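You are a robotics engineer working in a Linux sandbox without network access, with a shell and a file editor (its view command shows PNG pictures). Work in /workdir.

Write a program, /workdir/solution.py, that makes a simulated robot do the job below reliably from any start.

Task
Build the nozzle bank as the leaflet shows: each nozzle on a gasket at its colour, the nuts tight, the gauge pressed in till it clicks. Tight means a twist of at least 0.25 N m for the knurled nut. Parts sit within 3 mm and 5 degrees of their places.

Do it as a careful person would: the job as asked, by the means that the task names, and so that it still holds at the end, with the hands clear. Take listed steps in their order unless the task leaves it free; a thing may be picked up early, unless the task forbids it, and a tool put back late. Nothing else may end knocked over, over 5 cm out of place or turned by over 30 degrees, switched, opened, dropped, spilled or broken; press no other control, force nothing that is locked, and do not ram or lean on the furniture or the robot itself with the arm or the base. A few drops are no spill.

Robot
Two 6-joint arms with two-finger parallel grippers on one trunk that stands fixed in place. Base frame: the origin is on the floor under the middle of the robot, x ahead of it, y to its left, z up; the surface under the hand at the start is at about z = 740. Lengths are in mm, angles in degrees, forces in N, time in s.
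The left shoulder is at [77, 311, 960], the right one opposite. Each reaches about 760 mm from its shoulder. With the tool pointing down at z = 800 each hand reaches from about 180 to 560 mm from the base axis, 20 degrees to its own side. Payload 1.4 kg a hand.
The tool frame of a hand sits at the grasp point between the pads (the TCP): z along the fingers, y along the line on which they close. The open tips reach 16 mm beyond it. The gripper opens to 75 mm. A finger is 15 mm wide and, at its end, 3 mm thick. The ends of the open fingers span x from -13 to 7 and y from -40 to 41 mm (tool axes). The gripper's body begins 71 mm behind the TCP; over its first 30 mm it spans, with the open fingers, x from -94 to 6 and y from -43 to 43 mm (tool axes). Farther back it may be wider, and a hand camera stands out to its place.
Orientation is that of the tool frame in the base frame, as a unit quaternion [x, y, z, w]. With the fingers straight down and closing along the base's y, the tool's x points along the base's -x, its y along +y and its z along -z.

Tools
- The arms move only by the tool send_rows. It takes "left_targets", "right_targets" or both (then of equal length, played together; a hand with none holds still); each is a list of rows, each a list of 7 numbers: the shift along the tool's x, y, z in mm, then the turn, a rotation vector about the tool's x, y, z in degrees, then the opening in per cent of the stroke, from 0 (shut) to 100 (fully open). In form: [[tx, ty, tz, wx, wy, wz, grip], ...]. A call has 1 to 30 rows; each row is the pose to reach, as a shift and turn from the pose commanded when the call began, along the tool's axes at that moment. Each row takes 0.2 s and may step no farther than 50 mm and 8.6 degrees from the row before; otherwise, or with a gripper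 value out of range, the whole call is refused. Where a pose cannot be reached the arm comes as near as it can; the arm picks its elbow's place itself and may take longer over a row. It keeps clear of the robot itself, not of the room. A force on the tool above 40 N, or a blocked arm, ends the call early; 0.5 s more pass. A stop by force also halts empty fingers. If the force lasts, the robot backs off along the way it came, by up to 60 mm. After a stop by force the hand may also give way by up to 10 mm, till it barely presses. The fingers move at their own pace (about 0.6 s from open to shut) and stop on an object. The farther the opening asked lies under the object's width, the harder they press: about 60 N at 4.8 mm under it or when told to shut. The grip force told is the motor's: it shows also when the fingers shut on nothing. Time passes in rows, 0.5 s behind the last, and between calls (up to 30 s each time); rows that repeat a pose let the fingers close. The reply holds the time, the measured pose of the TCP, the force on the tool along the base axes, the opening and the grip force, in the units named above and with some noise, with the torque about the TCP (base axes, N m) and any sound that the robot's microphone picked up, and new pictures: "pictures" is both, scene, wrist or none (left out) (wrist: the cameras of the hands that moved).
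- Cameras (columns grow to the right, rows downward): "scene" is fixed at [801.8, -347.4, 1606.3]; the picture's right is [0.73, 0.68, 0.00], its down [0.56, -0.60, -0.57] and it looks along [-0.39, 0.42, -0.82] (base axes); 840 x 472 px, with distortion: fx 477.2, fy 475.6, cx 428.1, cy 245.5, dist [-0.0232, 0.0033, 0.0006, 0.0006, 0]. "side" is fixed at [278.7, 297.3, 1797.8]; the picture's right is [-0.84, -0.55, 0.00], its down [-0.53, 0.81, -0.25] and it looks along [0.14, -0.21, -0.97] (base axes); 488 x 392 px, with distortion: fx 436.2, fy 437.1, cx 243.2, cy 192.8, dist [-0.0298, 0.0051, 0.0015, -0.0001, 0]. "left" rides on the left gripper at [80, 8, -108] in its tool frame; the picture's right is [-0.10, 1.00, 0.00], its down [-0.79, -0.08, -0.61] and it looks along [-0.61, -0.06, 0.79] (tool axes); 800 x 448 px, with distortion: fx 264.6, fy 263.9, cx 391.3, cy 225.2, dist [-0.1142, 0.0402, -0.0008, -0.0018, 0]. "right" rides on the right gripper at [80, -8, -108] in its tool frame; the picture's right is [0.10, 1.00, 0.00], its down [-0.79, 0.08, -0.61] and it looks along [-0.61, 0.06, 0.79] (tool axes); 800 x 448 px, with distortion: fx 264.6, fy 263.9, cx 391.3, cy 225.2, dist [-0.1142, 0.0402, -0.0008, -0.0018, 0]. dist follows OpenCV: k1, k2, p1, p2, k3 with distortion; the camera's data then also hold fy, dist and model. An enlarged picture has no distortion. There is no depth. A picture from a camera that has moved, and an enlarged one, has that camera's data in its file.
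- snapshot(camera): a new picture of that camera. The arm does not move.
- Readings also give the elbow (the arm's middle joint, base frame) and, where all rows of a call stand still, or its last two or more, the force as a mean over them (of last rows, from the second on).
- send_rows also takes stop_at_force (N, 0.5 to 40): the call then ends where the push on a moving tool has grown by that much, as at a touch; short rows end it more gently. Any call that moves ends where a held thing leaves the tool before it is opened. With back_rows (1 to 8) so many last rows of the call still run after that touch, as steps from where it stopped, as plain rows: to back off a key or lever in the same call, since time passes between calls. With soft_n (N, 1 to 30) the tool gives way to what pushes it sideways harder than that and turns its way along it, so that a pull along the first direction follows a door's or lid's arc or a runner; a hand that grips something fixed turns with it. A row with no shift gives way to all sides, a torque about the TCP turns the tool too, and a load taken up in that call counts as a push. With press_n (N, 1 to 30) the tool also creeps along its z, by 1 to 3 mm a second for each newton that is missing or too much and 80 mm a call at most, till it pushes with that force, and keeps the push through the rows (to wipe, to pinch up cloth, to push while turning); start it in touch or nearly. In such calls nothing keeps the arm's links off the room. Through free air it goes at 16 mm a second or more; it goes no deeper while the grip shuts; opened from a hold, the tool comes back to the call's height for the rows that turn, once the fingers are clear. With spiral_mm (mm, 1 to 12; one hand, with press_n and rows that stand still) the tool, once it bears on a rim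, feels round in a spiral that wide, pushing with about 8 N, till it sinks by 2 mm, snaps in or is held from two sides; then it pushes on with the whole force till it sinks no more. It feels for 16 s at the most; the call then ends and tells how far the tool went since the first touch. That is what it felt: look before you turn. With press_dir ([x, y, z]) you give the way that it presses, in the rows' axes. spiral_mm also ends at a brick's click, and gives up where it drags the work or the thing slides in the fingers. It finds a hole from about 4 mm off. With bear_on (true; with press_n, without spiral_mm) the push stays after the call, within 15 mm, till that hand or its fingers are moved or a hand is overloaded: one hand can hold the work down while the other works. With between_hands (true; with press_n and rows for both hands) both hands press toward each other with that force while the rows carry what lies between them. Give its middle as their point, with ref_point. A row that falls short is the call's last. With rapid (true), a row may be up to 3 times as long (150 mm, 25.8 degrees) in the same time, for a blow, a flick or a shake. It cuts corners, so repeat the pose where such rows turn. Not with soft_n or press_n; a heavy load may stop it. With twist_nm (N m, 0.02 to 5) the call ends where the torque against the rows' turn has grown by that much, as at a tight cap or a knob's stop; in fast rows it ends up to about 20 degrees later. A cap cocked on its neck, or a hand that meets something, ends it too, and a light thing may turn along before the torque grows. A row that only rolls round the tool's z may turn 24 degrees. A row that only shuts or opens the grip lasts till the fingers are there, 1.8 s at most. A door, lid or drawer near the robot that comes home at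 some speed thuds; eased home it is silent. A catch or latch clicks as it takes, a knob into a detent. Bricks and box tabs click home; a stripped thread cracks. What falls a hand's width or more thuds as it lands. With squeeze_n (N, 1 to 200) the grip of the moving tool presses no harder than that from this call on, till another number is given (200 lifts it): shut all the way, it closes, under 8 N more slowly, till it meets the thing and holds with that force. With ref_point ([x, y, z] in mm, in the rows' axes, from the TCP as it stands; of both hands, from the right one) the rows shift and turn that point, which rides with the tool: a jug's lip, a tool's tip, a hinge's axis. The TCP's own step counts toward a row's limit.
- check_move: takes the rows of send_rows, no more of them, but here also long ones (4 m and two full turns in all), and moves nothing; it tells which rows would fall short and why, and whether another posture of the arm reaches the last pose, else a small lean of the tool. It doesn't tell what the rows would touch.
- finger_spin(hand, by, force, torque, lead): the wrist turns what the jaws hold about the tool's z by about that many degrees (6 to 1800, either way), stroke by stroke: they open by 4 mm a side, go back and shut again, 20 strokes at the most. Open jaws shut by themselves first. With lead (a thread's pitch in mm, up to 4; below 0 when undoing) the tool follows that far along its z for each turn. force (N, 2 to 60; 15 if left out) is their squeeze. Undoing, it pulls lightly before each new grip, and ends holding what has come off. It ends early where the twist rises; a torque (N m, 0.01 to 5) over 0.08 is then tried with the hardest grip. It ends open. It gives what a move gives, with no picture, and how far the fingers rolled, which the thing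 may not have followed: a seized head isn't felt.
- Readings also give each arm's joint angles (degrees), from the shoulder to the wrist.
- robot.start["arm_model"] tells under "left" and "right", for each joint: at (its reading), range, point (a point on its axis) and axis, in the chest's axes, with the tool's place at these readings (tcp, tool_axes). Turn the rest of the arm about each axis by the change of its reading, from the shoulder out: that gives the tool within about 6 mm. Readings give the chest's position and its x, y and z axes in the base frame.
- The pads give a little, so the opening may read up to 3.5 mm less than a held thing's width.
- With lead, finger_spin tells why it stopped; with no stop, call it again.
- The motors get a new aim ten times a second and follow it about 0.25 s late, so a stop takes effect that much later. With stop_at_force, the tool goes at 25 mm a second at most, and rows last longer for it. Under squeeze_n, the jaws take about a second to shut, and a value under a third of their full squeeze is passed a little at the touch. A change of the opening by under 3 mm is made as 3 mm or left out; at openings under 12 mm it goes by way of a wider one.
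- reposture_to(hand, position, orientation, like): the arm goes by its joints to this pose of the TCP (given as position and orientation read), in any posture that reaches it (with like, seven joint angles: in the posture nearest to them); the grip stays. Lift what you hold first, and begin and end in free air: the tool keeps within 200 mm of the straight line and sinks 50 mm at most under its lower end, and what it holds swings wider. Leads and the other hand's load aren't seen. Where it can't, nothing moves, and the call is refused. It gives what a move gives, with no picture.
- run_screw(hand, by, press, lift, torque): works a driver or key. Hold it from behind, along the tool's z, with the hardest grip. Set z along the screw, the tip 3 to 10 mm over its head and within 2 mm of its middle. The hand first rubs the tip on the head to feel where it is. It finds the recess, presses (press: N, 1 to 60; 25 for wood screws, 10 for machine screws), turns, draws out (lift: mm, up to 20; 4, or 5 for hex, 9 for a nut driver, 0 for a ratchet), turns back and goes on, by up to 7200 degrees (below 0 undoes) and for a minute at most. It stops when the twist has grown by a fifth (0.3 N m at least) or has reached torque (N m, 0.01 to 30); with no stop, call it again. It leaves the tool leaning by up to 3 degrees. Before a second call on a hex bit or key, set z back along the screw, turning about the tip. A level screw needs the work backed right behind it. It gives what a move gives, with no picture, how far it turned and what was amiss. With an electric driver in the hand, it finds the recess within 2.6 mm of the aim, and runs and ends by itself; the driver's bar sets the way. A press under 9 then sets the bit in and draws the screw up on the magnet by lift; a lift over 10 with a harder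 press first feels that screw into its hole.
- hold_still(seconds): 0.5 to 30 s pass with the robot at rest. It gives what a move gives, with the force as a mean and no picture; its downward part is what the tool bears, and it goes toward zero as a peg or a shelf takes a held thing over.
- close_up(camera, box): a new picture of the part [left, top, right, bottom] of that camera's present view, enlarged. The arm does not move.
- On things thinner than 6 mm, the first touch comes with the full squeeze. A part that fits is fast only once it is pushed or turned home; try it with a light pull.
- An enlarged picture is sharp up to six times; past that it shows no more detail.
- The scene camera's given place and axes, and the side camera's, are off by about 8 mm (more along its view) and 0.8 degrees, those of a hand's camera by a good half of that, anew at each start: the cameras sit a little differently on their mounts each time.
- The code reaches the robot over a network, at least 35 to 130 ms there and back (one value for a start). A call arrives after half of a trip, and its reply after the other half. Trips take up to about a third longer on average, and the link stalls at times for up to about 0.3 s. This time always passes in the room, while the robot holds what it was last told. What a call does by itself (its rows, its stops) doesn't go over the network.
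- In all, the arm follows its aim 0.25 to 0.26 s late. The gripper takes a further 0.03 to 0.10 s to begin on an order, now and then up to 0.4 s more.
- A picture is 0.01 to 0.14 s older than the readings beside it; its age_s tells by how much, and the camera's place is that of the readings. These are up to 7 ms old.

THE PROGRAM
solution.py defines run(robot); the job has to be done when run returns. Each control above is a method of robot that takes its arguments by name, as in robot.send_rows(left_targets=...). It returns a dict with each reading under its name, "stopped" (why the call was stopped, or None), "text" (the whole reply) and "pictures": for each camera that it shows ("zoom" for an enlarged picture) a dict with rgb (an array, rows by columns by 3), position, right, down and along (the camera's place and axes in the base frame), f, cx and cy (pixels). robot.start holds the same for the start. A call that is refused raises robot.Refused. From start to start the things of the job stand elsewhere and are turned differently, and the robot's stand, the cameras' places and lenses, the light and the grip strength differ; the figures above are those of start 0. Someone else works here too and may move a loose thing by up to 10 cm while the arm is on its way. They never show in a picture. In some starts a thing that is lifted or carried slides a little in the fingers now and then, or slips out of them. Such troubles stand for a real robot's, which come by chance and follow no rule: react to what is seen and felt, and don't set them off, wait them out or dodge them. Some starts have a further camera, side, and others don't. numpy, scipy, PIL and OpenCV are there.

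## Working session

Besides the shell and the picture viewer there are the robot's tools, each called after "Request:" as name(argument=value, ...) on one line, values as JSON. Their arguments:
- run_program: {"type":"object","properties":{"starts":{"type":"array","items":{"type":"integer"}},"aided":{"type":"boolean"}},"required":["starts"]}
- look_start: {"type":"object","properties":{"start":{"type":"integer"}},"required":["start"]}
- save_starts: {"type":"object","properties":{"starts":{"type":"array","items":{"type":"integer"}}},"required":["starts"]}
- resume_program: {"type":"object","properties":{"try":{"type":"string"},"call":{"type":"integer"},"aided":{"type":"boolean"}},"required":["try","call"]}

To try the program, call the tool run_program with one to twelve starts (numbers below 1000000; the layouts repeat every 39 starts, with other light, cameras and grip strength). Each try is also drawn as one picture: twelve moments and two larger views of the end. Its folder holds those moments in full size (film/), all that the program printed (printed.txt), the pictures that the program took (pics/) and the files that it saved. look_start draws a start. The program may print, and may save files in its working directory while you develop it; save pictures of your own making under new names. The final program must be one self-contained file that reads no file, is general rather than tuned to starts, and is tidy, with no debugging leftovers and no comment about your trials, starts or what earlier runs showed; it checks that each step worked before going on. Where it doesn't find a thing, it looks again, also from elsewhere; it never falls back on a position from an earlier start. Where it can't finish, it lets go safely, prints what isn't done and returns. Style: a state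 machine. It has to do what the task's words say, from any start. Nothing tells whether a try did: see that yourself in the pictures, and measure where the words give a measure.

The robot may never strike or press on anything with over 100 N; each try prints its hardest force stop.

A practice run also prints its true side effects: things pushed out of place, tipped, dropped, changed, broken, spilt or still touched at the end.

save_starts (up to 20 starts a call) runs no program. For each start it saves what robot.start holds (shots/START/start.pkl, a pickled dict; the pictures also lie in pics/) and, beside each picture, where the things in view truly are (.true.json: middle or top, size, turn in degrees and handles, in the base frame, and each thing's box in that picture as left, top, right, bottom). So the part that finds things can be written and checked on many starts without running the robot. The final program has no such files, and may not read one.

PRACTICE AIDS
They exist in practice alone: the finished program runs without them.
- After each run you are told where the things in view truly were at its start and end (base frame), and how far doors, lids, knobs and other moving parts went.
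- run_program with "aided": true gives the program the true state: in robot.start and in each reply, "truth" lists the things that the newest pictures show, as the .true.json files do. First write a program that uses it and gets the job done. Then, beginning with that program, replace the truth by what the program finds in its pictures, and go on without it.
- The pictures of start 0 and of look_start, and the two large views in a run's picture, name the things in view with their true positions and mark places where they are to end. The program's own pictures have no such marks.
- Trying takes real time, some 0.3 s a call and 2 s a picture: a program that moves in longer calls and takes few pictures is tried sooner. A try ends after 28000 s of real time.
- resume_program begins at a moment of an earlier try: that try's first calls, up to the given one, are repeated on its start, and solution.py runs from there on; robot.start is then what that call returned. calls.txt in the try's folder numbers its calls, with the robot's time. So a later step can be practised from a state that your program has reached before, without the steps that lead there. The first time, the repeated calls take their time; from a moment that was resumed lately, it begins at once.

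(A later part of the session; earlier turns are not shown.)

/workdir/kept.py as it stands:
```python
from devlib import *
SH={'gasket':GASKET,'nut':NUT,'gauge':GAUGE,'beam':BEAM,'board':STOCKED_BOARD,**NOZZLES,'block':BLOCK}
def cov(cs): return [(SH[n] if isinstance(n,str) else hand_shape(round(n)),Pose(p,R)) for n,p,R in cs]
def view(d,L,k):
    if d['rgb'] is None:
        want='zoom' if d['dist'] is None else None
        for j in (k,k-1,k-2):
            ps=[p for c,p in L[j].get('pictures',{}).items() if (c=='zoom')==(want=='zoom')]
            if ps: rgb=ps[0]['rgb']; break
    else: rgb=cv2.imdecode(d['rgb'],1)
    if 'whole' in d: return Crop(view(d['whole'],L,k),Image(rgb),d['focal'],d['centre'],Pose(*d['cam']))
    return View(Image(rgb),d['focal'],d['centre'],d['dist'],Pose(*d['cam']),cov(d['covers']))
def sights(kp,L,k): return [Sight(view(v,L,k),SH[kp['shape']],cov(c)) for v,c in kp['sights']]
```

```bash
cd /workdir && cat src/h_skills.py
```

```text
# ---------------------------------------------------------------------------- skills

# Where a hand looks from, for the left arm: x, y, z, yaw, tilt and opening.
SURVEY = [(330, 330, 950, -5, 0, 75), (280, 250, 915, -20, -20, 50), (400, 440, 900, 5, 5, 30),
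          (520, 380, 920, -10, 22, 70), (470, 260, 900, -40, 25, 60), (330, 90, 890, -50, -10, 40),
          (420, 60, 900, -20, 20, 75), (330, -40, 890, -20, 12, 55), (310, 200, 890, 35, -8, 35)]
SURVEY_SHIFTS = [(0, 0, 0, 0, 0, 0), (-15, 45, 0, 25, -8, 0), (15, -25, 5, -25, 4, 0)]
PARK = (270, 460, 980, 35, 0)
NUT_PITCH, NUT_DOWN = 2.0, 41.5      # the thread's lead, and the height of a nut that is screwed down
SNUG, TIGHT = 0.27, 0.40             # torque readings, which include some 0.1 N m of the wrist's friction
CORNERS = grid([-1, 1], [-1, 1], [-1, 1])


class Lost(Setback):
    """A thing is not where it was thought to be."""


class Overload(Setback):
    """The arm cannot bear its load."""


class Hand:
    """What one arm can do at the bench."""

    def __init__(self, arm, world):
        self.arm, self.world, self.parked = arm, world, False

    def go(self, tool):
        links, reached = self.arm.solve(tool)
        if not reached:
            raise Setback(f"the {self.arm.name} arm does not reach that far")
        self.parked = False
        self.world.travel(self.arm, links)

    def post(self, x, y, z, yaw, tilt):
        return Pose([x, self.arm.side * y, z], tool_axes(self.arm.side * yaw, tilt))

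    def park(self):
        if not self.parked:
            self.go(self.post(*PARK))
            self.parked = True

    # Looking.

    def survey(self, round_number):
        """Views of this arm's side of the bench; the first ones also calibrate the arm."""
        shots = []
        for *place, opening in np.add(SURVEY, SURVEY_SHIFTS[round_number % len(SURVEY_SHIFTS)]):
            tool = self.post(*place)
            if self.arm.solve(tool)[1] and self.world.clearance(tool, 75) > 12:
                self.arm.grip = opening / 0.75
                self.go(tool)
                shots.append(self.arm.shoot())
        if len(self.arm.sightings) < 5:
            self.calibrate(shots)
        return [self.arm.view_of(shot) for shot in shots]

    def calibrate(self, shots):
        arm, board = self.arm, self.world.board.pose
        arm.find_mount(shots)
        for shot in shots:
            view, count = arm.view_of(shot), len(arm.sightings)
            spread = np.array([15, 15, 10, 3, 3, 4]) * (1 if count == 0 else 0.4 if count < 3 else 0.2)
            matcher = Matcher([Sight(view, STOCKED_BOARD, [(BEAM, Pose())])], view.camera.p)
            fit = matcher.find([board], spread, 500 if count else 2500, 3)
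            if fit.score > 0.55 and fit.shown > (0.15 if count else 0.5):
                arm.calibrate(shot, board @ fit.pose.inverse() @ view.camera, fit.information)
        if len(arm.sightings) < 5:
            raise Lost(f"the {arm.name} camera has not found the board")

    def covers(self, thing):
        held = self.arm.held
        return self.world.covers([thing]) + ([(held.shape, self.arm.tool @ held.in_hand)] if held else [])

    def find_block(self, views, spread=2.5):
        block = self.world.block
        matcher = Matcher([Sight(view, BLOCK, self.covers(block)) for view in views])
        lean = 0.25 if block.pose.tilt < 1.5 else 2
        fit = matcher.find([block.pose], [spread, spread, 1.5, lean, lean, 0.4 * spread], int(160 * spread))
        if fit.score < FOUND - 0.07:
            raise Lost("the block is not where it was")
        self.world.place_block(fit.pose)

    def find_loose(self, part):
        """Looks at a loose part once more."""
        matcher = Matcher([Sight(self.arm.look().crop(part.middle, 50), part.shape, self.covers(part))])
        lean = 1.5 if self.world.at_rest(part.shape, part.pose) else 6
        spin = 6 * (20 < part.pose.tilt < 160)
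        fit = matcher.find([part.pose], [4, 4, 0.25 * lean + 0.5, lean, lean, spin])
        if fit.score < FOUND:
            self.world.doubts.append(part.middle)
            raise Lost(f"the {part.name} is not where it was")
        rest = self.world.at_rest(part.shape, fit.pose)
        part.pose = matcher.refine(rest, rest, np.array([3, 3, 0.1, 0.1, 0.1, spin])).pose if rest else fit.pose

    def find_in_hand(self, view):
        """Finds where the held thing sits in the fingers now, and tells whether it did."""
        thing = self.arm.held
        sight = Sight(view.within(self.arm.tool), thing.shape)
        pivot = thing.in_hand(thing.grip.point)
        guesses = [thing.in_hand.moved(np.r_[0, 0, 0, roll * Y], pivot) for roll in (0, -18, 18)]
        fit = Matcher([sight], pivot).find(guesses, [3, 0.5, 3, 2, 7, 2], 600, 3)
        if fit.score > FOUND - 0.07:
            thing.in_hand = fit.pose
        return fit.score > FOUND - 0.07

    def look_closely(self, *places):
        """A view and an enlarged one of some places on or over the block."""
        wide = self.arm.look()
        return wide, self.arm.zoom(np.vstack([place + 25 * CORNERS for place in places]))

    def inspect(self, port, suspects):
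        """Notes which of the suspects, the lowest first, sit on a port as they should."""
        block = self.world.block
        for part in suspects:
            part.port, part.pose = port, part.pose if part.port else Seat(port, part.shape).pose(block)
        middle = Seat(port, NUT).pose(block, 62).p
        wide, close = self.look_closely(middle)
        self.find_block([wide, close.crop(middle, 60)])
        for part in reversed(suspects):
            covered = part.shape is GASKET and any(other.pose is not None for other in suspects[1:])
            if not covered and not self.sits(part, close):
                part.pose, part.port, part.fast = self.find_cocked(part, close), None, False

    def sits(self, part, view):
        """Whether the view shows a part on its port, level and at the right height."""
        block, seat = self.world.block, Seat(part.port, part.shape)
        matcher = Matcher([Sight(view.crop(part.middle, 42, 4), part.shape, self.covers(part))])
        guess = seat.pose(block, 44.5 if part.shape is NUT else None)
        fit = matcher.find([guess], [0.15, 0.15, 3, 1.5, 1.5, 0])
        off = seat.pose(block).inverse() @ fit.pose
        low, high = {GASKET: (-1.8, 6), NUT: (-9, 3.5), GAUGE: (-3.5, 6)}.get(part.shape, (-3, 3.5))
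        if fit.score < FOUND or norm(off.p[:2]) > 2 or off.tilt > 6 or not low < off.p[2] < high:
            return False
        height = seat.height
        if part.shape is NUT:
            height = np.clip(height + off.p[2], NUT_DOWN, height)
            part.fast &= height < NUT_DOWN + 3.3
        part.pose = seat.pose(block, height)
        return True

    def find_cocked(self, part, view):
        """The pose of a part that hangs askew on its port, if it does."""
        block, seat = self.world.block, Seat(part.port, part.shape)
        view = view.crop(seat.pose(block, seat.entry)(part.shape.middle), 50)
        guesses = [seat.pose(block, height) @ Pose(R=turn(tilt * heading(towards)))
                   for height in np.arange(seat.entry, seat.height, -12) - 3
                   for tilt, towards in [(0, 0), *product([20], range(0, 360, 60))]]
        fit = Matcher([Sight(view, part.shape, self.covers(part))]).find(guesses, [2, 2, 2.5, 7, 7, 0], 400, 4)
        off = seat.pose(block).inverse() @ fit.pose
        bare_boss = part.shape is GASKET and off.tilt < 8
        return fit.pose if fit.score > FOUND and norm(off.p[:2]) < 10 and off.p[2] > 1.5 and not bare_boss else None

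    # Taking and letting go.

    def tool_for(self, pose, like):
        """The tool pose, close to another, that has the held thing stand at a pose."""
        in_hand = self.arm.held.in_hand
        axes = swing(like.R @ in_hand.axis, pose.axis) @ like.R
        return Pose(pose.p - axes @ in_hand.p, axes)

    def holding(self):
        held = self.arm.held
        return bool(held) and self.arm.grip == 0 and -4 < self.arm.opening - held.grip.width < 3.5

    def check_hold(self):
        if not self.holding():
            raise Lost(f"the {self.arm.held.name} is not in the fingers")

    def reach_round(self, thing, tool):
        """Brings the open fingers round a thing, after a last look at it."""
        arm, grip, planned = self.arm, thing.grip, thing.pose
        arm.grip = grip.opening / 0.75
        self.go(tool.shifted(-LOOK_BACK * tool.axis))
        if thing.shape is BLOCK or thing.port:
            self.find_block([arm.look()])
        else:
            self.find_loose(thing)
        if norm(thing.pose(grip.point) - planned(grip.point)) > 12 or angle(planned.axis, thing.pose.axis) > 14:
            raise Setback(f"the {thing.name} stands a little differently")
        axes = swing(planned.axis, thing.pose.axis) @ tool.R
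        tool = Pose(thing.pose(grip.point) - axes @ grip.pad, axes)
        for leeway in (0, 1, 2):
            arm.settle(tool.shifted(-grip.above * tool.axis), -12 * tool.axis, 1.1, grip.pad)
            arm.slide(tool, 4)
            miss = tool.inverse()(arm.tool(grip.pad)) - grip.pad
            if (abs(miss) - leeway < [3, 3.5, 3.5]).all():
                return tool
        raise Lost(f"the fingers do not get round the {thing.name}")

    def take(self, thing, tool):
        arm, grip = self.arm, thing.grip
        self.reach_round(thing, tool)
        arm.set_opening(0, squeeze_n=grip.squeeze)
        in_hand = arm.tool.inverse() @ thing.pose
        thing.in_hand = in_hand.shifted(-in_hand(grip.point)[1] * Y)
        arm.held, thing.port = thing, None
        self.check_hold()

    def pick(self, part, tool):
        """Takes a part up, at first with a light pull. One that stays on its port then is fast there."""
        arm, port = self.arm, part.port
        self.take(part, tool)
        start, way_out = arm.tool, self.world.way_out(part)
        arm.slide(start.shifted(LIGHT_PULL * Z), 5)
        self.check_hold()
        if arm.tool.p[2] < start.p[2] + 6:
            arm.slide(start, 5)
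            self.let_go()
            part.port, part.fast = port, bool(port)
            raise Lost(f"the {part.name} does not come up")
        if way_out > LIGHT_PULL:
            arm.slide(start.shifted(way_out * Z), 5)

    def let_go(self):
        arm, thing = self.arm, self.arm.held
        pose, thing.in_hand, arm.held, arm.load = arm.tool @ thing.in_hand, None, None, 0.0
        if thing.shape is BLOCK:
            self.world.place_block(pose)
        else:
            thing.pose = pose
        arm.set_opening(thing.grip.opening)

    def step_back(self):
        tool = self.arm.tool
        self.arm.slide(tool.shifted(-LOOK_BACK * tool.axis), 6)

    def set_down(self, tool):
        """Stands or lays the held part on the bench, with the tool about at that pose."""
        arm, part = self.arm, self.arm.held
        self.go(tool.shifted(22 * Z))
        self.check_hold()
        self.find_in_hand(arm.look().crop((arm.tool @ part.in_hand)(part.shape.middle), 45))
        pose = tool @ part.in_hand
        if pose.tilt < 25:
            upright = self.tool_for(Pose(pose.p), tool)
            tool = upright if arm.solve(upright)[1] and self.world.clearance(upright, arm.opening) > 0 else tool
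            pose = tool @ part.in_hand
        arm.slide(tool.shifted(self.world.grounded(part.shape, pose).p - pose.p - 3 * Z), 3, hold=2)
        self.let_go()
        self.step_back()
        tilt = min(part.shape.rests, key=lambda rest: abs(rest - part.pose.tilt))
        part.pose = self.world.rest(part.shape, part.middle, tilt, azimuth(part.pose.axis))
        self.find_loose(part)

    # Work on the block.

    def insert(self, seat, like):
        """Lowers the held part over its guide, and tells whether it is caught there."""
        arm, part, block = self.arm, self.arm.held, self.world.block
        self.go(self.tool_for(seat.pose(block, seat.entry + 16), like))
        self.check_hold()
        held, place = (arm.tool @ part.in_hand)(part.shape.middle), seat.pose(block).p
        wide, close = self.look_closely(held, place)
        if not self.find_in_hand(close.crop(held, 40, 4)):
            raise Setback(f"the {part.name} does not sit in the fingers as it should")
        self.find_block([wide, close.crop(place, 60)])
        arm.settle(self.tool_for(seat.pose(block, seat.entry + 4), like), 12 * Z, 0.65, part.in_hand.p)
        goal = self.tool_for(seat.pose(block, seat.height + 0.6 * part.grip.give - 1), like)
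        arm.slide(goal, 3)
        for radius in (1.5, 2.5):
            if self.height_on_block() > seat.caught:
                circle = goal.shifted(radius * heading(np.arange(0, 721, 60)) * (np.arange(13) < 12)[:, None])
                arm.follow(arm.solve(circle, np.tile(arm.links, (13, 1)))[0], -radius * Z)
        return self.height_on_block() <= seat.caught

    def height_on_block(self):
        return (self.world.block.pose.inverse() @ self.arm.tool @ self.arm.held.in_hand).p[2]

    def seat_part(self, seat, like):
        arm, part = self.arm, self.arm.held
        arm.heard = ""
        for _ in range(3):
            if self.insert(seat, like):
                break
            arm.slide(arm.tool.shifted((seat.entry + 16 - self.height_on_block()) * Z), 5)
        else:
            raise Setback(f"the {part.name} does not go on")
        part.fast = part.shape is GAUGE and self.press()
        self.let_go()
        self.step_back()
        self.check_port(seat.port, part)

    def check_port(self, port, newcomer=None):
        suspects = [part for part in self.world.parts if part.port == port or part is newcomer]
        self.inspect(port, suspects)
        for part in suspects:
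            if not part.port:
                raise (Lost if part.pose is None else Setback)(f"the {part.name} does not sit on its place")

    def press(self):
        """Pushes the held gauge down, harder and harder, and tells whether it clicked."""
        arm, force = self.arm, 0
        goal = arm.straight(arm.tool.shifted(-3 * Z), 5)[-1]
        while force < 32 and not self.clicked():
            arm.follow([goal] * 5, -np.linspace(force, force + 8, 6)[1:, None] * Z)
            force += 8
        arm.follow([arm.links] * 6, -np.linspace(force, 0, 7)[1:, None] * Z)
        return self.clicked()

    def clicked(self):
        return "snap" in self.arm.heard or "click" in self.arm.heard

    def swung(self, tool, nut, first, last):
        """Link angles that take the tool round the nut, from one clockwise turn to another."""
        turns = np.linspace(first, last, int(abs(last - first) / 6.6) + 2)[1:]
        path, reached = self.arm.solve(tool.moved(np.outer(turns, np.r_[0, 0, 0, -Z]), nut.pose.p))
        if not reached.all():
            raise Setback(f"the {self.arm.name} arm has no room to turn the nut")
        return path

    def stroke(self, nut, span, squeeze):
        """Turns the nut piece by piece till it resists; tells the angle and the last torque."""
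        arm = self.arm
        arm.set_opening(0, squeeze_n=squeeze)
        if abs(arm.opening - GRIPS[NUT].width) > 3:
            raise Setback("the fingers have missed the nut")
        start, turned = arm.tool, 0.0
        for end in np.linspace(20, span, int(span / 55) + 2):
            arm.follow(self.swung(start, nut, turned, end), -3 * Z)
            turned, torque = end, arm.reply[f"{arm.name}_moment"][2]
            if torque > SNUG:
                break
        arm.set_opening(GRIPS[NUT].opening)
        return turned, torque

    def tighten(self, nut, tool, span):
        """Screws a nut down stroke by stroke, till a fresh, firm grip no longer turns it."""
        arm, block, seat = self.arm, self.world.block, Seat(nut.port, NUT)
        tool, torque = self.reach_round(nut, tool), 0.0
        for count in range(int(1500 / span) + 4):
            turned, torque = self.stroke(nut, span, 35 if torque > SNUG or count * span > 1300 else 24)
            nut.fast = turned < 25 and torque > TIGHT
            if nut.fast:
                break
            sunk = min(turned * NUT_PITCH / 360, (nut.pose.p - seat.pose(block, NUT_DOWN).p)[2])
            nut.pose, tool = nut.pose.shifted(-sunk * Z), tool.shifted(-sunk * Z)
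            back = self.swung(tool.shifted(6 * Z), nut, turned, 0)
            arm.follow([*back, *arm.straight(tool, 3.5, back[-1])], learn=True)
        self.step_back()
        self.check_port(nut.port)
        if not nut.fast:
            raise Setback("the nut has not come tight")

    # The block.

    def slide_block(self, tool):
        """Draws the held block over the bench, easing its weight and leaning against its friction."""
        arm = self.arm
        tool = Pose(np.r_[tool.p[:2], arm.tool.p[2]], tool.R)
        path = arm.straight(tool, 5)
        shares = np.r_[np.linspace(0.2, 1, 5), np.ones(len(path)), np.linspace(0.8, 0, 5)]
        push = 6 * Z + 5 * unit(tool.p - arm.tool.p)
        arm.follow([*[arm.links] * 5, *path, *[path[-1]] * 5], shares[:, None] * push)
        self.check_hold()
        self.leave_block()

    def lift_block(self, height):
        """Takes up the block's weight and raises it, at first only a little, to see that it comes."""
        arm, start = self.arm, self.arm.tool
        goal, arm.load = start.shifted((height - self.world.block.pose.p[2]) * Z), BLOCK_WEIGHT
        path = np.vstack([[arm.links] * 6, arm.straight(start.shifted(28 * Z), 4)])
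        arm.follow(path, (np.arange(1, len(path) + 1) / 6 - 1).clip(None, 0)[:, None] * arm.load * Z)
        if arm.tool.p[2] < start.p[2] + 4:
            raise Overload("the block is too heavy at this reach")
        arm.follow(arm.straight(goal, 4, path[-1]))
        self.check_hold()
        self.find_in_hand(arm.look())
        arm.load += np.clip(0.2 * (goal.p - arm.tool.p)[2], 0, 4)

    def carry_block(self, station, like, height):
        arm = self.arm
        arm.slide(self.tool_for(station.shifted((height - TABLE_Z) * Z), like), 10)
        self.check_hold()
        self.find_in_hand(arm.look())
        upright = self.tool_for(station, like)
        links, reached = arm.solve(upright)
        self.lower_block(upright if reached and arm.clears_itself(links, arm.opening) else like)

    def lower_block(self, tool):
        """Lowers the block, and hands its weight over to the bench before letting go."""
        arm = self.arm
        path = arm.straight(tool.shifted(-3 * Z), 4)
        shares = np.r_[np.zeros(len(path)), np.linspace(0, 1, 8)]
        arm.follow([*path, *[path[-1]] * 8], -shares[:, None] * arm.load * Z)
        self.leave_block()

    def leave_block(self):
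        self.let_go()
        self.step_back()
        pose = self.world.block.pose
        self.world.place_block(self.world.grounded(BLOCK, level(*pose.p, pose.yaw)))
        self.find_block([self.arm.look()], 12)

    def put_down_here(self):
        """Lowers whatever is held straight down, till it rests on something, and lets go."""
        arm, thing = self.arm, self.arm.held
        tool = arm.tool.shifted(-self.world.way_down(thing, arm.tool @ thing.in_hand) * Z)
        if thing.shape is BLOCK:
            return self.lower_block(tool)
        arm.slide(tool, 4)
        self.let_go()
        self.step_back()
```

```bash
cd /workdir && cat src/i_job.py dev_rec.py dev_job.py mk.sh n.sh ed.py calls.py
```

```text
# ---------------------------------------------------------------------------- the job

MOST_SETBACKS, MOST_IN_A_ROW = 40, 7


class Job:
    """The state machine. Each state is a method that returns the next one, or None at the end."""

    def __init__(self, robot):
        self.robot, self.arms = robot, [Arm(robot, name) for name in ("left", "right")]
        self.world = self.planner = self.hand = self.part = self.seat = self.transfer = self.station = None
        self.hands, self.candidates, self.setbacks = [], [], Counter()
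        self.surveys = self.recoveries = 0
        self.lost = self.inspected = False

    def run(self):
        state = self.find_bench
        while state:
            try:
                state = state()
            except (Setback, self.robot.Refused) as setback:
                print(f"Setback: {setback}")
                state = self.after(setback, state)
        undone = self.undone()
        print("Not done: " + "; ".join(undone) if undone else "The nozzle bank is built.")

    def after(self, setback, state):
        """The state that follows a setback. Setbacks are counted by what was still undone."""
        stage = len(self.undone())
        self.setbacks[stage] += 1
        self.lost |= isinstance(setback, Lost) or self.setbacks[stage] % 3 == 0
        self.inspected = False
        if isinstance(setback, Overload):
            self.planner.shoulder_limit -= 0.8
        if self.setbacks[stage] > MOST_IN_A_ROW + 3:
            return None
        return self.recover if self.world else self.find_bench

    def out_of_tries(self):
        return self.setbacks[len(self.undone())] >= MOST_IN_A_ROW or sum(self.setbacks.values()) >= MOST_SETBACKS

    def steps(self):
        """The leaflet's steps that are still to do, in its order: what to do, with which parts, where."""
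        world = self.world
        ports = sorted(PORT_X, key=lambda port: -world.block.pose([PORT_X[port], 0, 0])[1])
        wanted = [(world.gaskets, port) for port in ports]
        wanted += [([nozzle for nozzle in world.nozzles if nozzle.shape is NOZZLES[port]], port) for port in ports]
        wanted += [(world.nuts, port) for port in ports]
        steps = [("put on", parts, port) for parts, port in wanted if not any(p.port == port for p in parts)]
        steps += [("tighten", world.nuts, port) for port in ports if not any(n.port == port and n.fast for n in world.nuts)]
        return steps + [("press in", [world.gauge], "gauge")] * (not world.gauge.fast)

    def undone(self):
        if not self.world or self.world.block.pose is None:
            return ["find the block, and all that follows"]
        return [f"{action} the {parts[0].name} at the {port} port" for action, parts, port in self.steps()]

    def use(self, arm):
        """The hand of that arm, with the other one out of its way."""
        for hand in self.hands:
            if hand.arm is not arm:
                self.hand = hand
                hand.park()
        self.hand = self.hands[self.arms.index(arm)]
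        return self.hand

    def plan_any(self, parts, seat, avoid=()):
        """Plans the next move of the first of these parts that can be moved."""
        for self.part in parts:
            self.transfer = self.planner.next_transfer(self.part, seat, avoid)
            if self.transfer:
                return True
        return False

    def take_block(self):
        self.world.block.grip = BOSS_GRIPS[self.transfer.port]
        self.use(self.transfer.arm).take(self.world.block, self.transfer.take)
        return self.hand

    # States.

    def find_bench(self):
        cameras = [name for name in ("scene", "side") if name in self.robot.start["pictures"]]
        camera = cameras[sum(self.setbacks.values()) % len(cameras)]
        reply = self.robot.snapshot(camera=camera) if self.setbacks else self.robot.start
        fit = find_board(View.of(reply["pictures"][camera]))
        if fit.score < FOUND:
            raise Lost(f"the {camera} camera does not show the board")
        self.set_up(level(*fit.pose.p[:2], BOARD_Z, fit.pose.yaw))
        return self.survey

    def set_up(self, board):
        self.world = World(board)
        self.planner = Planner(self.world, self.arms)
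        self.hands = [Hand(arm, self.world) for arm in self.arms]

    def survey(self):
        """Looks over the whole bench for the block and the loose parts."""
        world = self.world
        self.surveys += 1
        search = Search(world, [view for arm in self.arms for view in self.use(arm).survey(self.surveys - 1)])
        search.beam()
        fit = search.block()
        if fit.score < FOUND - 0.07:
            raise Lost("the block is nowhere to be seen")
        world.place_block(fit.pose)
        loose = [part for part in world.parts if not part.port]
        for part in loose:
            part.pose = None
        search.parts(loose)
        self.lost = False
        return self.inspect if self.surveys > 1 and self.planner.block_is_handy() else self.choose

    def inspect(self):
        """Looks at every port that has parts on it, or that a missing part may have landed on."""
        world = self.world
        for port in (*PORT_X, "gauge"):
            seated = [part for part in world.parts if part.port == port]
            due = [parts for _, parts, place in self.steps() if place == port][:1]
            strays = [part for parts in due for part in parts if part.pose is None][:1]
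            view = (seated or strays) and self.planner.lookout(port)
            if view:
                hand = self.use(view[0])
                hand.arm.grip = GRIPS[NUT].opening / 0.75
                hand.go(view[1])
                hand.inspect(port, [part for part in world.parts if part in seated + strays])
                if any(part.pose is None for part in seated):
                    raise Lost(f"a part has left the {port} port")
        self.inspected = True
        return self.choose

    def choose(self):
        """Picks the next step in the leaflet's order."""
        steps = self.steps()
        if not steps:
            return self.finish if self.inspected else self.inspect
        self.inspected = False
        if not self.planner.block_is_handy():
            return self.plan_block
        action, self.candidates, port = steps[0]
        self.seat = Seat(port, self.candidates[0].shape)
        if action == "tighten":
            self.part = next(nut for nut in self.candidates if nut.port == port)
            return self.tighten
        return self.plan_part

    def plan_block(self):
        """Finds how to bring the block into easy reach: carried, or at first slid nearer."""
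        planner = self.planner
        for places, plan, state in ((planner.stations(), planner.block_transfer, self.fetch_block),
                                    (planner.slideways(), planner.block_slide, self.slide_block)):
            for self.station, blockers in places:
                self.transfer = plan(self.station)
                if self.transfer and not blockers:
                    return state
                if self.transfer and self.plan_any(blockers[:1], None, [Thing("station", BLOCK, self.station)]):
                    return self.pick
        raise Lost("there is no way to fetch the block")

    def slide_block(self):
        self.take_block().slide_block(self.transfer.put)
        return self.choose

    def fetch_block(self):
        hand, height = self.take_block(), self.planner.carry_height(self.station)
        hand.lift_block(height)
        hand.carry_block(self.station, self.transfer.put, height)
        return self.choose

    def plan_part(self):
        """Finds how to bring a part to its seat. Whatever lies on that seat comes first."""
        place, loose = self.seat.pose(self.world.block).p, self.world.loose()
        on_seat = [part for part in loose if norm((part.middle - place)[:2]) < 34]
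        free = [part for part in self.candidates if part in loose or part.port == self.seat.port]
        if not free:
            raise Lost(f"no {self.candidates[0].name} has been found")
        free.sort(key=lambda part: (part not in on_seat, -part.middle[1]))
        if self.plan_any([part for part in on_seat if part not in free], None) or self.plan_any(free, self.seat):
            return self.pick
        self.world.doubts += [part.middle for part in free]
        raise Lost(f"there is no way to take the {free[0].name}")

    def pick(self):
        self.use(self.transfer.arm).pick(self.part, self.transfer.take)
        return self.fit if self.transfer.seat else self.set_down

    def set_down(self):
        self.hand.set_down(self.transfer.put)
        return self.choose

    def fit(self):
        self.hand.seat_part(self.seat, self.transfer.put)
        return self.choose

    def tighten(self):
        stroke = self.planner.spin(self.part)
        if not stroke:
            raise Lost("there is no room to turn the nut")
        self.use(stroke[0]).tighten(self.part, *stroke[1:])
        return self.choose

    def recover(self):
        """Frees the hand that was at work. What it holds is put away, or failing that put down."""
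        hand, arm = self.hand, self.hand.arm
        self.recoveries += 1
        if hand.holding() and self.recoveries < 4:
            tool = self.recoveries == 1 and arm.held.shape is not BLOCK and self.planner.put_away(arm)
            if tool:
                arm.back_off(self.world.way_out(arm.held))
                hand.set_down(tool)
            else:
                self.lost |= arm.held.shape is not BLOCK
                hand.put_down_here()
        else:
            if arm.held:
                self.lost = True
                hand.let_go()
            elif arm.grip == 0:
                arm.set_opening(arm.opening + 13)
        arm.back_off(30 if arm.tool.p[2] < 850 else 2)
        self.recoveries = 0
        return self.finish if self.out_of_tries() else self.survey if self.lost else self.choose

    def finish(self):
        for self.hand in self.hands:
            self.hand.park()


def run(robot):
    Job(robot).run()
# ---- development recorder
import pickle, time
np.set_printoptions(precision=1,suppress=True,linewidth=220)
class Recorder:
    def __init__(s,robot):
        s._f=open('log.tmp','wb'); s._n=0; s._r=robot; s.start=robot.start; s.Refused=robot.Refused; s.log=[]; s.truth=robot.start.get('truth'); s._add('start',{},robot.start)
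    def _add(s,name,kw,r):
        d={a:b for a,b in r.items() if a!='pictures'}
        d['pictures']={c:{a:(cv2.imencode('.png',b[...,::-1])[1] if a=='rgb' else b) for a,b in p.items()} for c,p in r.get('pictures',{}).items()}
        d['call']=name; d['kw']=kw; s._flush(); s.log.append(d)
        if r.get('truth'): s.truth=r['truth']
    def __getattr__(s,name):
        def call(**kw):
            try: r=getattr(s._r,name)(**kw)
            except s.Refused as e: s.log.append(dict(call=name,kw=kw,refused=str(e))); raise
            s._add(name,kw,r); return r
        return call
    def _flush(s):
        while s._n<len(s.log): pickle.dump(s.log[s._n],s._f); s.log[s._n]=None; s._n+=1
    def save(s):
        import os
        s._flush(); s._f.close(); f=open('log.tmp','rb'); pickle.dump([pickle.load(f) for _ in range(s._n)],open('log.pkl','wb')); os.remove('log.tmp')
# ---- development hooks
import traceback
def _wrap(cls,name,after=None,before=None):
    f=getattr(cls,name)
    def g(s,*a,**k):
        if before: before(s,*a,**k)
        r=f(s,*a,**k)
        if after: after(s,r,*a,**k)
        return r
    g.__name__=name; setattr(cls,name,g)
R_=[None]; NOTES=[]
def note(*a):
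    t=' '.join(str(x) for x in a); NOTES.append(f"{len(R_[0].log)-1+K0[0]} {t}"); open('notes.txt','a').write(NOTES[-1]+'\n')
def keep(**k): R_[0].log.append(dict(call='keep',**k)) if 0 else R_[0].log[-1].setdefault('keep',[]).append(k)
NAMES={BLOCK:'block',NUT:'nut',GASKET:'gasket',GAUGE:'gauge',BEAM:'beam',STOCKED_BOARD:'board',**{v:k for k,v in NOZZLES.items()}}
def _cov(cs): return [(NAMES.get(sh) or 2*sh.half,p.p,p.R) for sh,p in cs]
def _view(v):
    d=dict(focal=v.focal,centre=v.centre,dist=v.distortion,cam=(v.camera.p,v.camera.R),covers=_cov(v.covers),rgb=cv2.imencode('.png',v.image.rgb)[1] if v.image.size[0]!=800 else None,size=v.image.size)
    if hasattr(v,'whole'): d['whole']=_view(v.whole)
    return d
def _find(s,r,guesses,spread,*a,**k):
    n=NAMES.get(s.sights[0].shape)
    if QUIET[0] or r.pose is None: return
    note('  fit',n,f'{r.score:.2f} {r.shown:.2f}',r.pose.minus(guesses[0]))
    keep(shape=n,pose=(r.pose.p,r.pose.R),guess=(guesses[0].p,guesses[0].R),score=r.score,spread=spread,sights=[(_view(x.view),_cov(x.covers)) for x in s.sights])
QUIET=[0]
_wrap(Matcher,'find',_find)
def _q(v):
    def f(*a,**k): QUIET[0]=v
    return f
_wrap(Search,'parts',_q(0),_q(1)); _wrap(Hand,'calibrate',_q(0),_q(1))
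_wrap(Arm,'settle',lambda s,r,g,*a,**k: note('  settle',g.minus(s.tool)))
_wrap(Arm,'set_opening',lambda s,r,o,**k: note('  shut',s.opening,s.reply[s.name+'_finger_force']) if o==0 else 0)
_wrap(Hand,'stroke',lambda s,r,nut,span,sq: note('  stroke',sq,np.round(r,2).tolist(),s.arm.tool(GRIPS[NUT].pad)-nut.pose(GRIPS[NUT].point)))
_wrap(Hand,'sits',lambda s,r,p,v: note('  sits',p.name,p.port,r,p.fast))
_wrap(Hand,'press',lambda s,r: note('  press',r,s.height_on_block()))
_wrap(Hand,'lift_block',lambda s,r,h: note('  lifted',h,(s.arm.tool@s.arm.held.in_hand).p,round((s.arm.tool@s.arm.held.in_hand).tilt,1),s.arm.q,s.arm.load))
_wrap(Hand,'insert',lambda s,r,seat,like: note('  insert',seat.port,r,(seat.pose(s.world.block).inverse()@s.arm.tool@s.arm.held.in_hand).p))
_wrap(Hand,'reach_round',lambda s,r,t,tool: note('  round',s.arm.name,t.name,round(180-tool.tilt),s.arm.tool.inverse()(t.pose(t.grip.point))-t.grip.pad))
for _n in ('survey','inspect','slide_block','fetch_block','pick','set_down','fit','tighten','recover','finish'):
    _wrap(Job,_n,None,lambda s,_n=_n: note(_n.upper(),getattr(getattr(s,'part',0),'name','') if _n!='survey' else ''))
_wrap(Job,'survey',lambda s,r: note('  missing',[p.name for p in s.world.parts if p.pose is None],[len(a.sightings) for a in s.arms]))
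_wrap(Hand,'leave_block',lambda s,r: note('  left block',s.world.block.pose.p,round(s.world.block.pose.yaw)))
_wrap(Job,'take_block',lambda s,r: note('  to',s.station.p,round(s.station.yaw)))
MOST_IN_A_ROW,MOST_SETBACKS=4,9
ARMF=('mount','errors','sightings','friction','trim','play','grip','load','q','aim','opening')
def _pk(v): return ('P',np.array(v.p),np.array(v.R)) if isinstance(v,Pose) else v
def _un(v): return Pose(v[1],v[2]) if isinstance(v,tuple) and len(v)==3 and isinstance(v[0],str) else v
def _things(w): return [w.board,w.block,*w.fixtures,*w.parts]
def _save(job):
    st=dict(start={k:ST0[0][k] for k in ('arm_model','chest position')},arms=[{f:_pk(getattr(a,f)) for f in ARMF} for a in job.arms],
            things=[{k:_pk(v) for k,v in vars(t).items() if k not in ('shape','grip')} for t in _things(job.world)],parked=[h.parked for h in job.hands])
    pickle.dump(st,open(f'state_{len(R_[0].log)-1+K0[0]}.pkl','wb'))
_wrap(Job,'choose',None,_save)
ST0=[None]; K0=[0]
def _resume(robot):
    st=pickle.loads(RESUME[1]); K0[0]=RESUME[0]; robot.start={**robot.start,**st['start']}; ST0[0]=robot.start
    job=Job(robot)
    for a,d in zip(job.arms,st['arms']):
        for f,v in d.items(): setattr(a,f,_un(v))
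    def begin():
        job.set_up(_un(st['things'][0]['pose']))
        for t,d in zip(_things(job.world),st['things']):
            for f,v in d.items(): setattr(t,f,_un(v))
        for h,p in zip(job.hands,st['parked']): h.parked=p
        job.hand=job.hands[0]; job.surveys=1
        return job.choose
    job.find_bench=begin
    return job
_print=print
def print(*a): note('!!',*a); _print(len(R_[0].log)-1+K0[0],*a)
def run(robot):
    robot=R_[0]=Recorder(robot)
    ST0[0]=robot.start
    try: (_resume(robot) if 'RESUME' in globals() else Job(robot)).run()
    except Exception: _print(traceback.format_exc()[-1200:])
    finally: robot.save(); open('notes.txt','w').write('\n'.join(NOTES))
#!/bin/bash
# mk.sh            dev build
# mk.sh RUN CALL   dev build that resumes
cd /workdir; python3 build.py dev_rec.py dev_job.py
if [ -n "$1" ]; then python3 -c "
import glob,base64
f='runs/$1/state_$2.pkl'
open('solution.py','a').write('\nimport base64\nRESUME=($2,base64.b64decode(%r))\n'%base64.b64encode(open(f,'rb').read()))"; fi
python3 -c "import ast;ast.parse(open('/workdir/solution.py').read())"
#!/bin/bash
# n.sh RUN a b : notes between calls
awk -v a=$2 -v b=$3 '$1>=a && $1<=b' runs/$1/notes.txt | grep -v "${4:-settle}" | cut -c1-150
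def sub(f,a,b,n=1):
    s=open(f'/workdir/src/{f}.py').read(); assert s.count(a)>=1,(f,a); assert n==0 or s.count(a)==n,(f,a,s.count(a)); open(f'/workdir/src/{f}.py','w').write(s.replace(a,b))
import pickle,sys,numpy as np
from devlib import *
from aims import aims
def dump(run,name,a,b):
    L=pickle.load(open(sorted(glob.glob(f'runs/{run}*'))[0]+'/log.pkl','rb'))
    for d in L: d.setdefault('pictures',{})
    arm,out=aims([d for d in L],name)
    np.set_printoptions(precision=1)
    for k,A,q in out:
        if a<=k<=b:
            d=L[k]; print(k,len(A),'q',q,'aim-q',A[-1]-q,'p',d[name+'_position'],'F',d[name+'_force'],'M',d[name+'_moment'],'w',d[name+'_grip_width'],(d['stopped'] or '')[:50],d.get('heard') or '')
if __name__=='__main__':
    for s in sys.argv[1:]:
        run,name,a,b=s.split(':'); print('==',s); dump(run,name,int(a),int(b))
```

```bash
cd /workdir && ./n.sh 021_start2 740 910 | head -120; echo ======; ./n.sh 021_start4 740 830 | head -60
```

```text
740   shut 39.5 56.6
741 FIT gauge
744   fit gauge 0.50 1.00 [ 1.5  0.2 -1.   0.5  2.6  0.1]
744   fit block 0.68 0.14 [ 0.2  2.4 -0.2 -0.1 -0.3  0. ]
747   insert gauge True [-0.1  0.5  1.3]
751   press True 37.983768969153004
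755   fit block 0.66 0.12 [ 1.1 -0.9 -0.5  0.3  0.1  0.2]
755   fit gauge 0.49 1.00 [-1.3 -0.2 -1.1 -0.5  3.   0. ]
755   sits gauge gauge True True
755 INSPECT gauge
759   fit block 0.65 0.12 [ 0.4 -1.4 -0.7  0.1 -0.1  0.4]
759   fit nut 0.64 0.83 [-0.2  0.2 -3.8 -0.4  1.2  0. ]
759   sits nut yellow True True
759   fit yellow 0.45 0.69 [-0.1  0.3  0.8 -0.7  0.1 -0. ]
759   sits yellow nozzle yellow True False
762   fit block 0.73 0.11 [-0.2 -0.7  1.3 -0.4 -0.1 -0.3]
762   fit nut 0.61 0.83 [-0.3 -0.  -1.7 -1.4  0.6 -0. ]
762   sits nut blue True True
762   fit blue 0.57 0.68 [-0.3  0.1 -0.2  0.   0.1  0. ]
762   sits blue nozzle blue True False
765   fit block 0.69 0.14 [ 0.2  1.   0.2  0.1 -0.1 -0.2]
765   fit nut 0.66 0.84 [-0.2  0.1 -1.1 -0.4 -1.1  0. ]
765   sits nut green True True
765   fit green 0.61 0.68 [-0.   0.1  1.6 -0.  -0.2 -0. ]
765   sits green nozzle green True False
768   fit block 0.72 0.13 [ 0.3 -0.  -0.1  0.1  0.1  0. ]
768   fit nut 0.62 0.83 [-0.3  0.1 -1.2 -0.8 -1.2  0. ]
768   sits nut red True True
768   fit red 0.59 0.68 [ 0.1  0.2  1.1 -0.3 -0.3  0. ]
768   sits red nozzle red True False
772   fit block 0.59 0.14 [-2.7  1.9 -0.1  0.4 -0.1  0.7]
772   fit gauge 0.41 1.00 [-0.7 -0.9  0.6 -2.6  1.6  0. ]
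772   sits gauge gauge False True
772   fit gauge 0.62 1.00 [-1.8  1.6 -5.3  0.1  0.9  0. ]
772 PICK gauge
774   fit gauge 0.58 1.00 [ 2.9 -3.5  0.1 -0.  -1.7  0. ]
776   round right gauge 1 [-0.1  0.5  0.8]
777   shut 39.5 56.4
780 !! Setback: the gauge does not come up
780 RECOVER gauge
782 SURVEY 
820   fit beam 0.55 0.64 [15.6 -1.2  0.7  0.   0.   0.4]
820   fit block 0.66 0.23 [ 12.4 -10.6   0.3   0.2  -0.    6.3]
820   fit block 0.66 0.23 [ 12.3 -10.5   0.4   0.3   0.2   6.3]
820   missing ['gauge'] [9, 9]
820 INSPECT gauge
824   fit block 0.43 0.22 [ 0.5 -0.5 -0.1 -0.1 -0.1  0.3]
824   fit nut 0.65 0.84 [ 0.  -0.3 -2.2 -1.3 -1.1  0. ]
824   sits nut yellow True True
824   fit yellow 0.55 0.69 [ 0.2  0.3  1.2 -0.4 -0.3 -0. ]
824   sits yellow nozzle yellow True False
827   fit block 0.57 0.20 [ 0.3 -0.7  0.2 -0.4 -0.1 -0.1]
827   fit nut 0.60 0.83 [-0.3 -0.1 -1.8 -1.5  0.6  0. ]
827   sits nut blue True True
827   fit blue 0.54 0.68 [-0.3  0.1 -0.   0.1 -0.  -0. ]
827   sits blue nozzle blue True False
830   fit block 0.61 0.20 [ 0.5  0.7  0.8  0.1 -0.1 -0.2]
830   fit nut 0.57 0.83 [-0.2  0.1 -2.3 -0.2  0.7  0. ]
830   sits nut green True True
830   fit green 0.61 0.69 [-0.1  0.   1.5 -0.  -0.4  0. ]
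830   sits green nozzle green True False
833   fit block 0.60 0.19 [ 0.6  0.5 -0.1  0.3 -0.   0.1]
833   fit nut 0.65 0.84 [-0.1 -0.2 -1.8 -1.2 -1.2  0. ]
833   sits nut red True True
833   fit red 0.60 0.69 [ 0.2  0.2  0.9 -0.5 -0.5 -0. ]
833   sits red nozzle red True False
837   fit block 0.52 0.14 [-2.6  1.9 -0.6  0.6 -0.2  0.7]
837   fit gauge 0.45 1.00 [-0.8 -0.8 -0.2 -2.4  1.8  0. ]
837   sits gauge gauge True False
837 PICK gauge
841   fit block 0.56 0.10 [ 0.2 -4.4 -0.4 -0.1 -0.2 -0.6]
843   round left gauge 1 [-0.2 -0.8  1.2]
844   shut 39.4 56.9
847 !! Setback: the gauge does not come up
847 RECOVER gauge
849 SURVEY 
887   fit beam 0.65 0.56 [16.1 -0.8  3.4  0.   0.   0.3]
887   fit block 0.48 0.25 [ 7.4 -9.9  4.5  0.4 -0.   6.5]
887   fit block 0.45 0.27 [ 5.4 -7.6  7.4  2.9  1.5  7.4]
887   missing [] [9, 9]
887 INSPECT gauge
891   fit block 0.51 0.18 [ 2.  -4.1 -3.7 -0.1 -0.1  0.1]
891   fit nut 0.61 0.83 [-0.2  0.2 -3.4 -0.3  0.3 -0. ]
891   sits nut yellow True True
891   fit yellow 0.50 0.68 [ 0.1  0.4 -0.2 -0.8 -0.1  0. ]
891   sits yellow nozzle yellow True False
894   fit block 0.74 0.12 [ 0.5 -0.2 -0.1 -0.6 -0.2 -0.4]
894   fit nut 0.66 0.82 [-0.2  0.1 -2.1 -0.5  0.6  0. ]
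894   sits nut blue True True
894   fit blue 0.58 0.66 [-0.3  0.1  0.3  0.2 -0.3 -0. ]
894   sits blue nozzle blue True False
897   fit block 0.76 0.12 [ 0.4 -0.2  0.6  0.1 -0.2 -0.1]
897   fit nut 0.66 0.82 [-0.2  0.2 -1.1 -0.  -1.2 -0. ]
897   sits nut green True True
897   fit green 0.61 0.67 [-0.1  0.   1.5 -0.1 -0.2  0. ]
897   sits green nozzle green True False
900   fit block 0.70 0.14 [ 0.3  0.8 -0.2  0.2  0.   0. ]
900   fit nut 0.62 0.82 [ 0.1  0.3 -2.4 -0.1 -1.1  0. ]
900   sits nut red True True
900   fit red 0.61 0.68 [ 0.1  0.2  0.9 -0.2 -0.2  0. ]
900   sits red nozzle red True False
904   fit block 0.59 0.13 [-2.2  1.2 -0.3  0.2 -0.1  0.3]
904   fit gauge 0.42 1.00 [-0.6 -1.2  1.3 -3.   1.3  0. ]
904   sits gauge gauge False True
904   fit gauge 0.62 1.00 [-1.7  1.2 -4.8  0.3  0.7  0. ]
904 PICK gauge
904 !! Setback: the right arm does not reach that far
904 RECOVER gauge
906 PICK gauge
906 !! Setback: the right arm does not reach that far
906 RECOVER gauge
908 SURVEY 
======
745   stroke 24 [210.0, 0.09] [ -3.2   2.7 -12.9]
748   shut 40.5 22.6
751   stroke 24 [67.5, 0.34] [ 4.7 -1.5 -3.6]
753   shut 40.5 32.3
755   stroke 35 [20.0, 0.57] [ 0.9 -1.  -4.9]
758   fit block 0.80 0.44 [ 0.1 -0.2  0.5 -0.1 -0.1 -0.2]
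758   fit nut 0.54 0.83 [ 0.2 -0.2 -2.8  0.  -1.5  0. ]
758   sits nut red True True
758   fit red 0.59 0.67 [ 0.3  0.1  0.5  0.8 -0.9 -0. ]
758   sits red nozzle red True False
758 PICK gauge
760   fit gauge 0.48 1.00 [ 0.8 -2.6 -2.7 -0.6 -0.1  0. ]
768   round left gauge 24 [-3.4  3.5  2.4]
769   shut 14.8 55.4
769 !! Setback: the gauge is not in the fingers
769 RECOVER gauge
772 SURVEY 
809   fit beam 0.63 0.62 [-13.    1.4   1.6   0.   -0.   -0.5]
809   fit block 0.69 0.50 [ 2.  -2.7  0.3 -0.  -0.  -1.1]
809   fit block 0.69 0.50 [ 2.1 -2.7  0.3 -0.1 -0.1 -1.1]
809   missing [] [9, 9]
809 INSPECT gauge
813   fit block 0.72 0.44 [ 0.7 -0.9 -0.2 -0.2 -0.  -0.1]
813   fit nut 0.58 0.82 [-0.2 -0.  -2.1 -0.7  0.4  0. ]
813   sits nut yellow True True
813   fit yellow 0.49 0.67 [ 0.3  0.1  0.7  0.1 -1.4  0. ]
813   sits yellow nozzle yellow True False
816   fit block 0.69 0.45 [-1.   1.2 -0.3  0.1  0.1  0.1]
816   fit nut 0.58 0.82 [-0.3  0.2 -1.6  0.4  0.6 -0. ]
816   sits nut blue True True
816   fit blue 0.56 0.67 [-0.2  0.1  0.3  0.2 -0.5 -0. ]
816   sits blue nozzle blue True False
820   fit block 0.78 0.43 [ 0.5  0.8  0.6  0.  -0.1  0.1]
820   fit nut 0.64 0.83 [ 0.  -0.2 -1.6 -1.3 -2.  -0. ]
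820   sits nut green True True
820   fit green 0.51 0.67 [ 0.7 -0.2  0.7 -0.8 -2.1 -0. ]
820   sits green nozzle green True False
823   fit block 0.79 0.44 [ 0.8 -0.6  0.5  0.1 -0.1 -0. ]
823   fit nut 0.58 0.84 [-0.3 -0.1 -2.1 -0.6  0.5  0. ]
823   sits nut red True True
823   fit red 0.60 0.68 [-0.   0.2  0.8 -0.1 -0.8  0. ]
823   sits red nozzle red True False
823 PICK gauge
826   fit gauge 0.22 1.00 [-1.8 -0.5 -0.7 -0.6  1.8 -1.4]
826 !! Setback: the gauge is not where it was
826 RECOVER gauge
828 SURVEY 
```

```bash
cd /workdir && ./n.sh 021_start11 20 140 | head -80; cat show.py kp.py t27.py st.py
```

```text
38   fit beam 0.53 0.66 [-5.9 -1.2  0.9  0.  -0.   0.4]
38   fit block 0.69 0.98 [21.5  1.3  1.6 -0.   0.  -0.5]
38   fit block 0.70 0.98 [21.1  1.2  1.5 -0.1  0.5 -0.5]
38   missing [] [9, 9]
38 PICK yellow nozzle
41   fit yellow 0.61 1.00 [ 2.2  0.4 -0.   0.6  0.2  0. ]
52   round left yellow nozzle 0 [ 0.6 -1.3  2.9]
53   shut 19.2 20.5
54 SET_DOWN yellow nozzle
56   fit yellow 0.48 1.00 [-2.2 -1.   1.2  1.1 -0.7  0.4]
60   fit yellow 0.54 1.00 [-1.4  0.8  1.1  0.3 -0.1 -0. ]
60 SLIDE_BLOCK yellow nozzle
62   fit block 0.79 1.00 [-0.2  1.3 -2.4  0.2  0.1  0.1]
66   round left block 40 [1.5 3.3 1.3]
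67   shut 31.6 52.7
67   to [559.7 197.4 749.6] -90
72   fit block 0.78 1.00 [-0.6 -4.5  1.1  0.1  0.   5.1]
72   left block [572.6 177.3 749.1] -86
72 FETCH_BLOCK yellow nozzle
74   fit block 0.77 1.00 [ 0.2  0.1 -1.3 -0.   0.  -0.1]
80   round left block 28 [-0.   0.8  1.8]
81   shut 31.3 51.5
81   to [380.  28. 740.] -82
82 !! Setback: the left arm was stopped: stopped in row 16 (left hand): the arm was blocked; the commanded pose is now the measured one
82 RECOVER yellow nozzle
86   fit block 0.76 1.00 [10.1 -1.9  1.3  0.   0.   0.8]
86   left block [566.7 180.  749.3] -86
88 FETCH_BLOCK yellow nozzle
90   fit block 0.76 1.00 [ 0.1  0.2 -1.6 -0.   0.  -0. ]
93   round left block 28 [-0.1  1.2  1.9]
94   shut 31.3 52.5
94   to [380.  28. 740.] -82
95 !! Setback: the left arm was stopped: stopped in row 15 (left hand): the held thing left the tool; the commanded pose is now the measured one
95 RECOVER yellow nozzle
98 SURVEY 
98 !! Setback: there is no free way for the left arm
98 RECOVER yellow nozzle
100 SURVEY 
100 !! Setback: there is no free way for the left arm
100 RECOVER yellow nozzle
102 FINISH yellow nozzle
102 !! Setback: there is no free way for the left arm
102 RECOVER yellow nozzle
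104 FINISH yellow nozzle
104 !! Setback: there is no free way for the left arm
104 RECOVER yellow nozzle
106 FINISH yellow nozzle
106 !! Setback: there is no free way for the left arm
106 RECOVER yellow nozzle
108 FINISH yellow nozzle
108 !! Setback: there is no free way for the left arm
108 !! Not done: put on the gasket at the yellow port; put on the gasket at the blue port; put on the gasket at the green port; put on the gasket at t
"""show.py RUNDIR k1 k2 ... : montage of the pictures at those calls"""
import sys,glob,pickle,cv2,numpy as np
from mont import mont
def pics(run,ks):
    L=pickle.load(open(sorted(glob.glob(f'runs/{run}*'))[0]+'/log.pkl','rb')); out=[]
    for k in ks:
        for c,p in L[k].get('pictures',{}).items():
            im=cv2.imdecode(p['rgb'],1); im=cv2.resize(im,(800,448)); cv2.putText(im,f'{run} {k} {c}',(4,16),0,.55,(0,0,255),2); out.append(im)
    return out
if __name__=='__main__':
    ims=[]
    for a in sys.argv[1:]:
        run,ks=a.split(':'); ims+=pics(run,map(int,ks.split(',')))
    mont(ims,2 if len(ims)<7 else 3,'v/a.png',0.8 if len(ims)<7 else 0.62)
"""kp.py RUN:k[:shape] ... overlays of kept fits"""
from kept import *
def over(run,ks,shape=None,cache={}):
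    if run not in cache: cache.clear(); cache[run]=load(sorted(glob.glob(f'runs/{run}*'))[0]+'/log.pkl')
    L=cache[run]; out=[]
    for k in ks:
        for kp in L[k].get('keep',[]):
            if (shape and kp['shape']!=shape) or (not shape and kp['shape']=='block'): continue
            s=sights(kp,L,k)[-1]; n=s.view.image.size[0]
            out.append(overlay(s,Pose(*kp['pose']),400/n if n<500 else 1,f"{run[:3]}/{run[9:]} {k} {kp['shape']} {kp['score']:.2f}"))
    return out
if __name__=='__main__':
    ims=[]
    for a in sys.argv[1:]:
        run,ks,*sh=a.split(':'); ims+=over(run,map(int,ks.split(',')),*sh)
    mont(ims,3 if len(ims)>4 else 2,'v/a.png')
from kept import *
from st import rundir
ims=[]
for a in sys.argv[1:]:
    run,ks=a.split(':'); L=load(rundir(run)+'/log.pkl')
    for k in map(int,ks.split(',')):
        for kp in L[k].get('keep',[]):
            if kp['shape']!='block': continue
            S=sights(kp,L,k); g=Pose(*kp['guess']); f=Matcher(S).find([g],kp['spread']); print(run,k,round(kp['score'],2),Pose(*kp['pose']).minus(g),'->',round(f.score,2),f.pose.minus(g))
            s=S[-1]; n=s.view.image.size[0]; ims.append(overlay(s,f.pose,620/n if n<700 else 1,f"{run} {k} {f.score:.2f}"))
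mont(ims,2,'v/a.png')
from devlib import *
class FR:
    def __init__(s,st): s.start=st
    class Refused(Exception): pass
def _un(v): return Pose(v[1],v[2]) if isinstance(v,tuple) and len(v)==3 and isinstance(v[0],str) else v
def state(run,k):
    st=pickle.load(open(sorted(glob.glob(f'runs/{run}*/state_{k}.pkl'))[0],'rb'))
    s0=pickle.load(open('shots/0/start.pkl','rb')); job=Job(FR({**s0,**st['start']}))
    for a,d in zip(job.arms,st['arms']):
        for f,v in d.items(): setattr(a,f,_un(v))
    job.set_up(_un(st['things'][0]['pose'])); w=job.world
    for t,d in zip([w.board,w.block,*w.fixtures,*w.parts],st['things']):
        for f,v in d.items(): setattr(t,f,_un(v))
    return job
def rundir(run): return sorted(glob.glob(f'runs/{run}*'))[0]
def views(job,L,a,b):
    out=[]
    for d in L[a:b+1]:
        if 'left_position' not in d: continue
        for arm in job.arms:
            arm.take(d)
            if arm.name in d['pictures']: arm.shot=Shot(d['pictures'][arm.name],arm.q,arm.play,arm.opening); out.append(arm.view_of(arm.shot))
    return out
```

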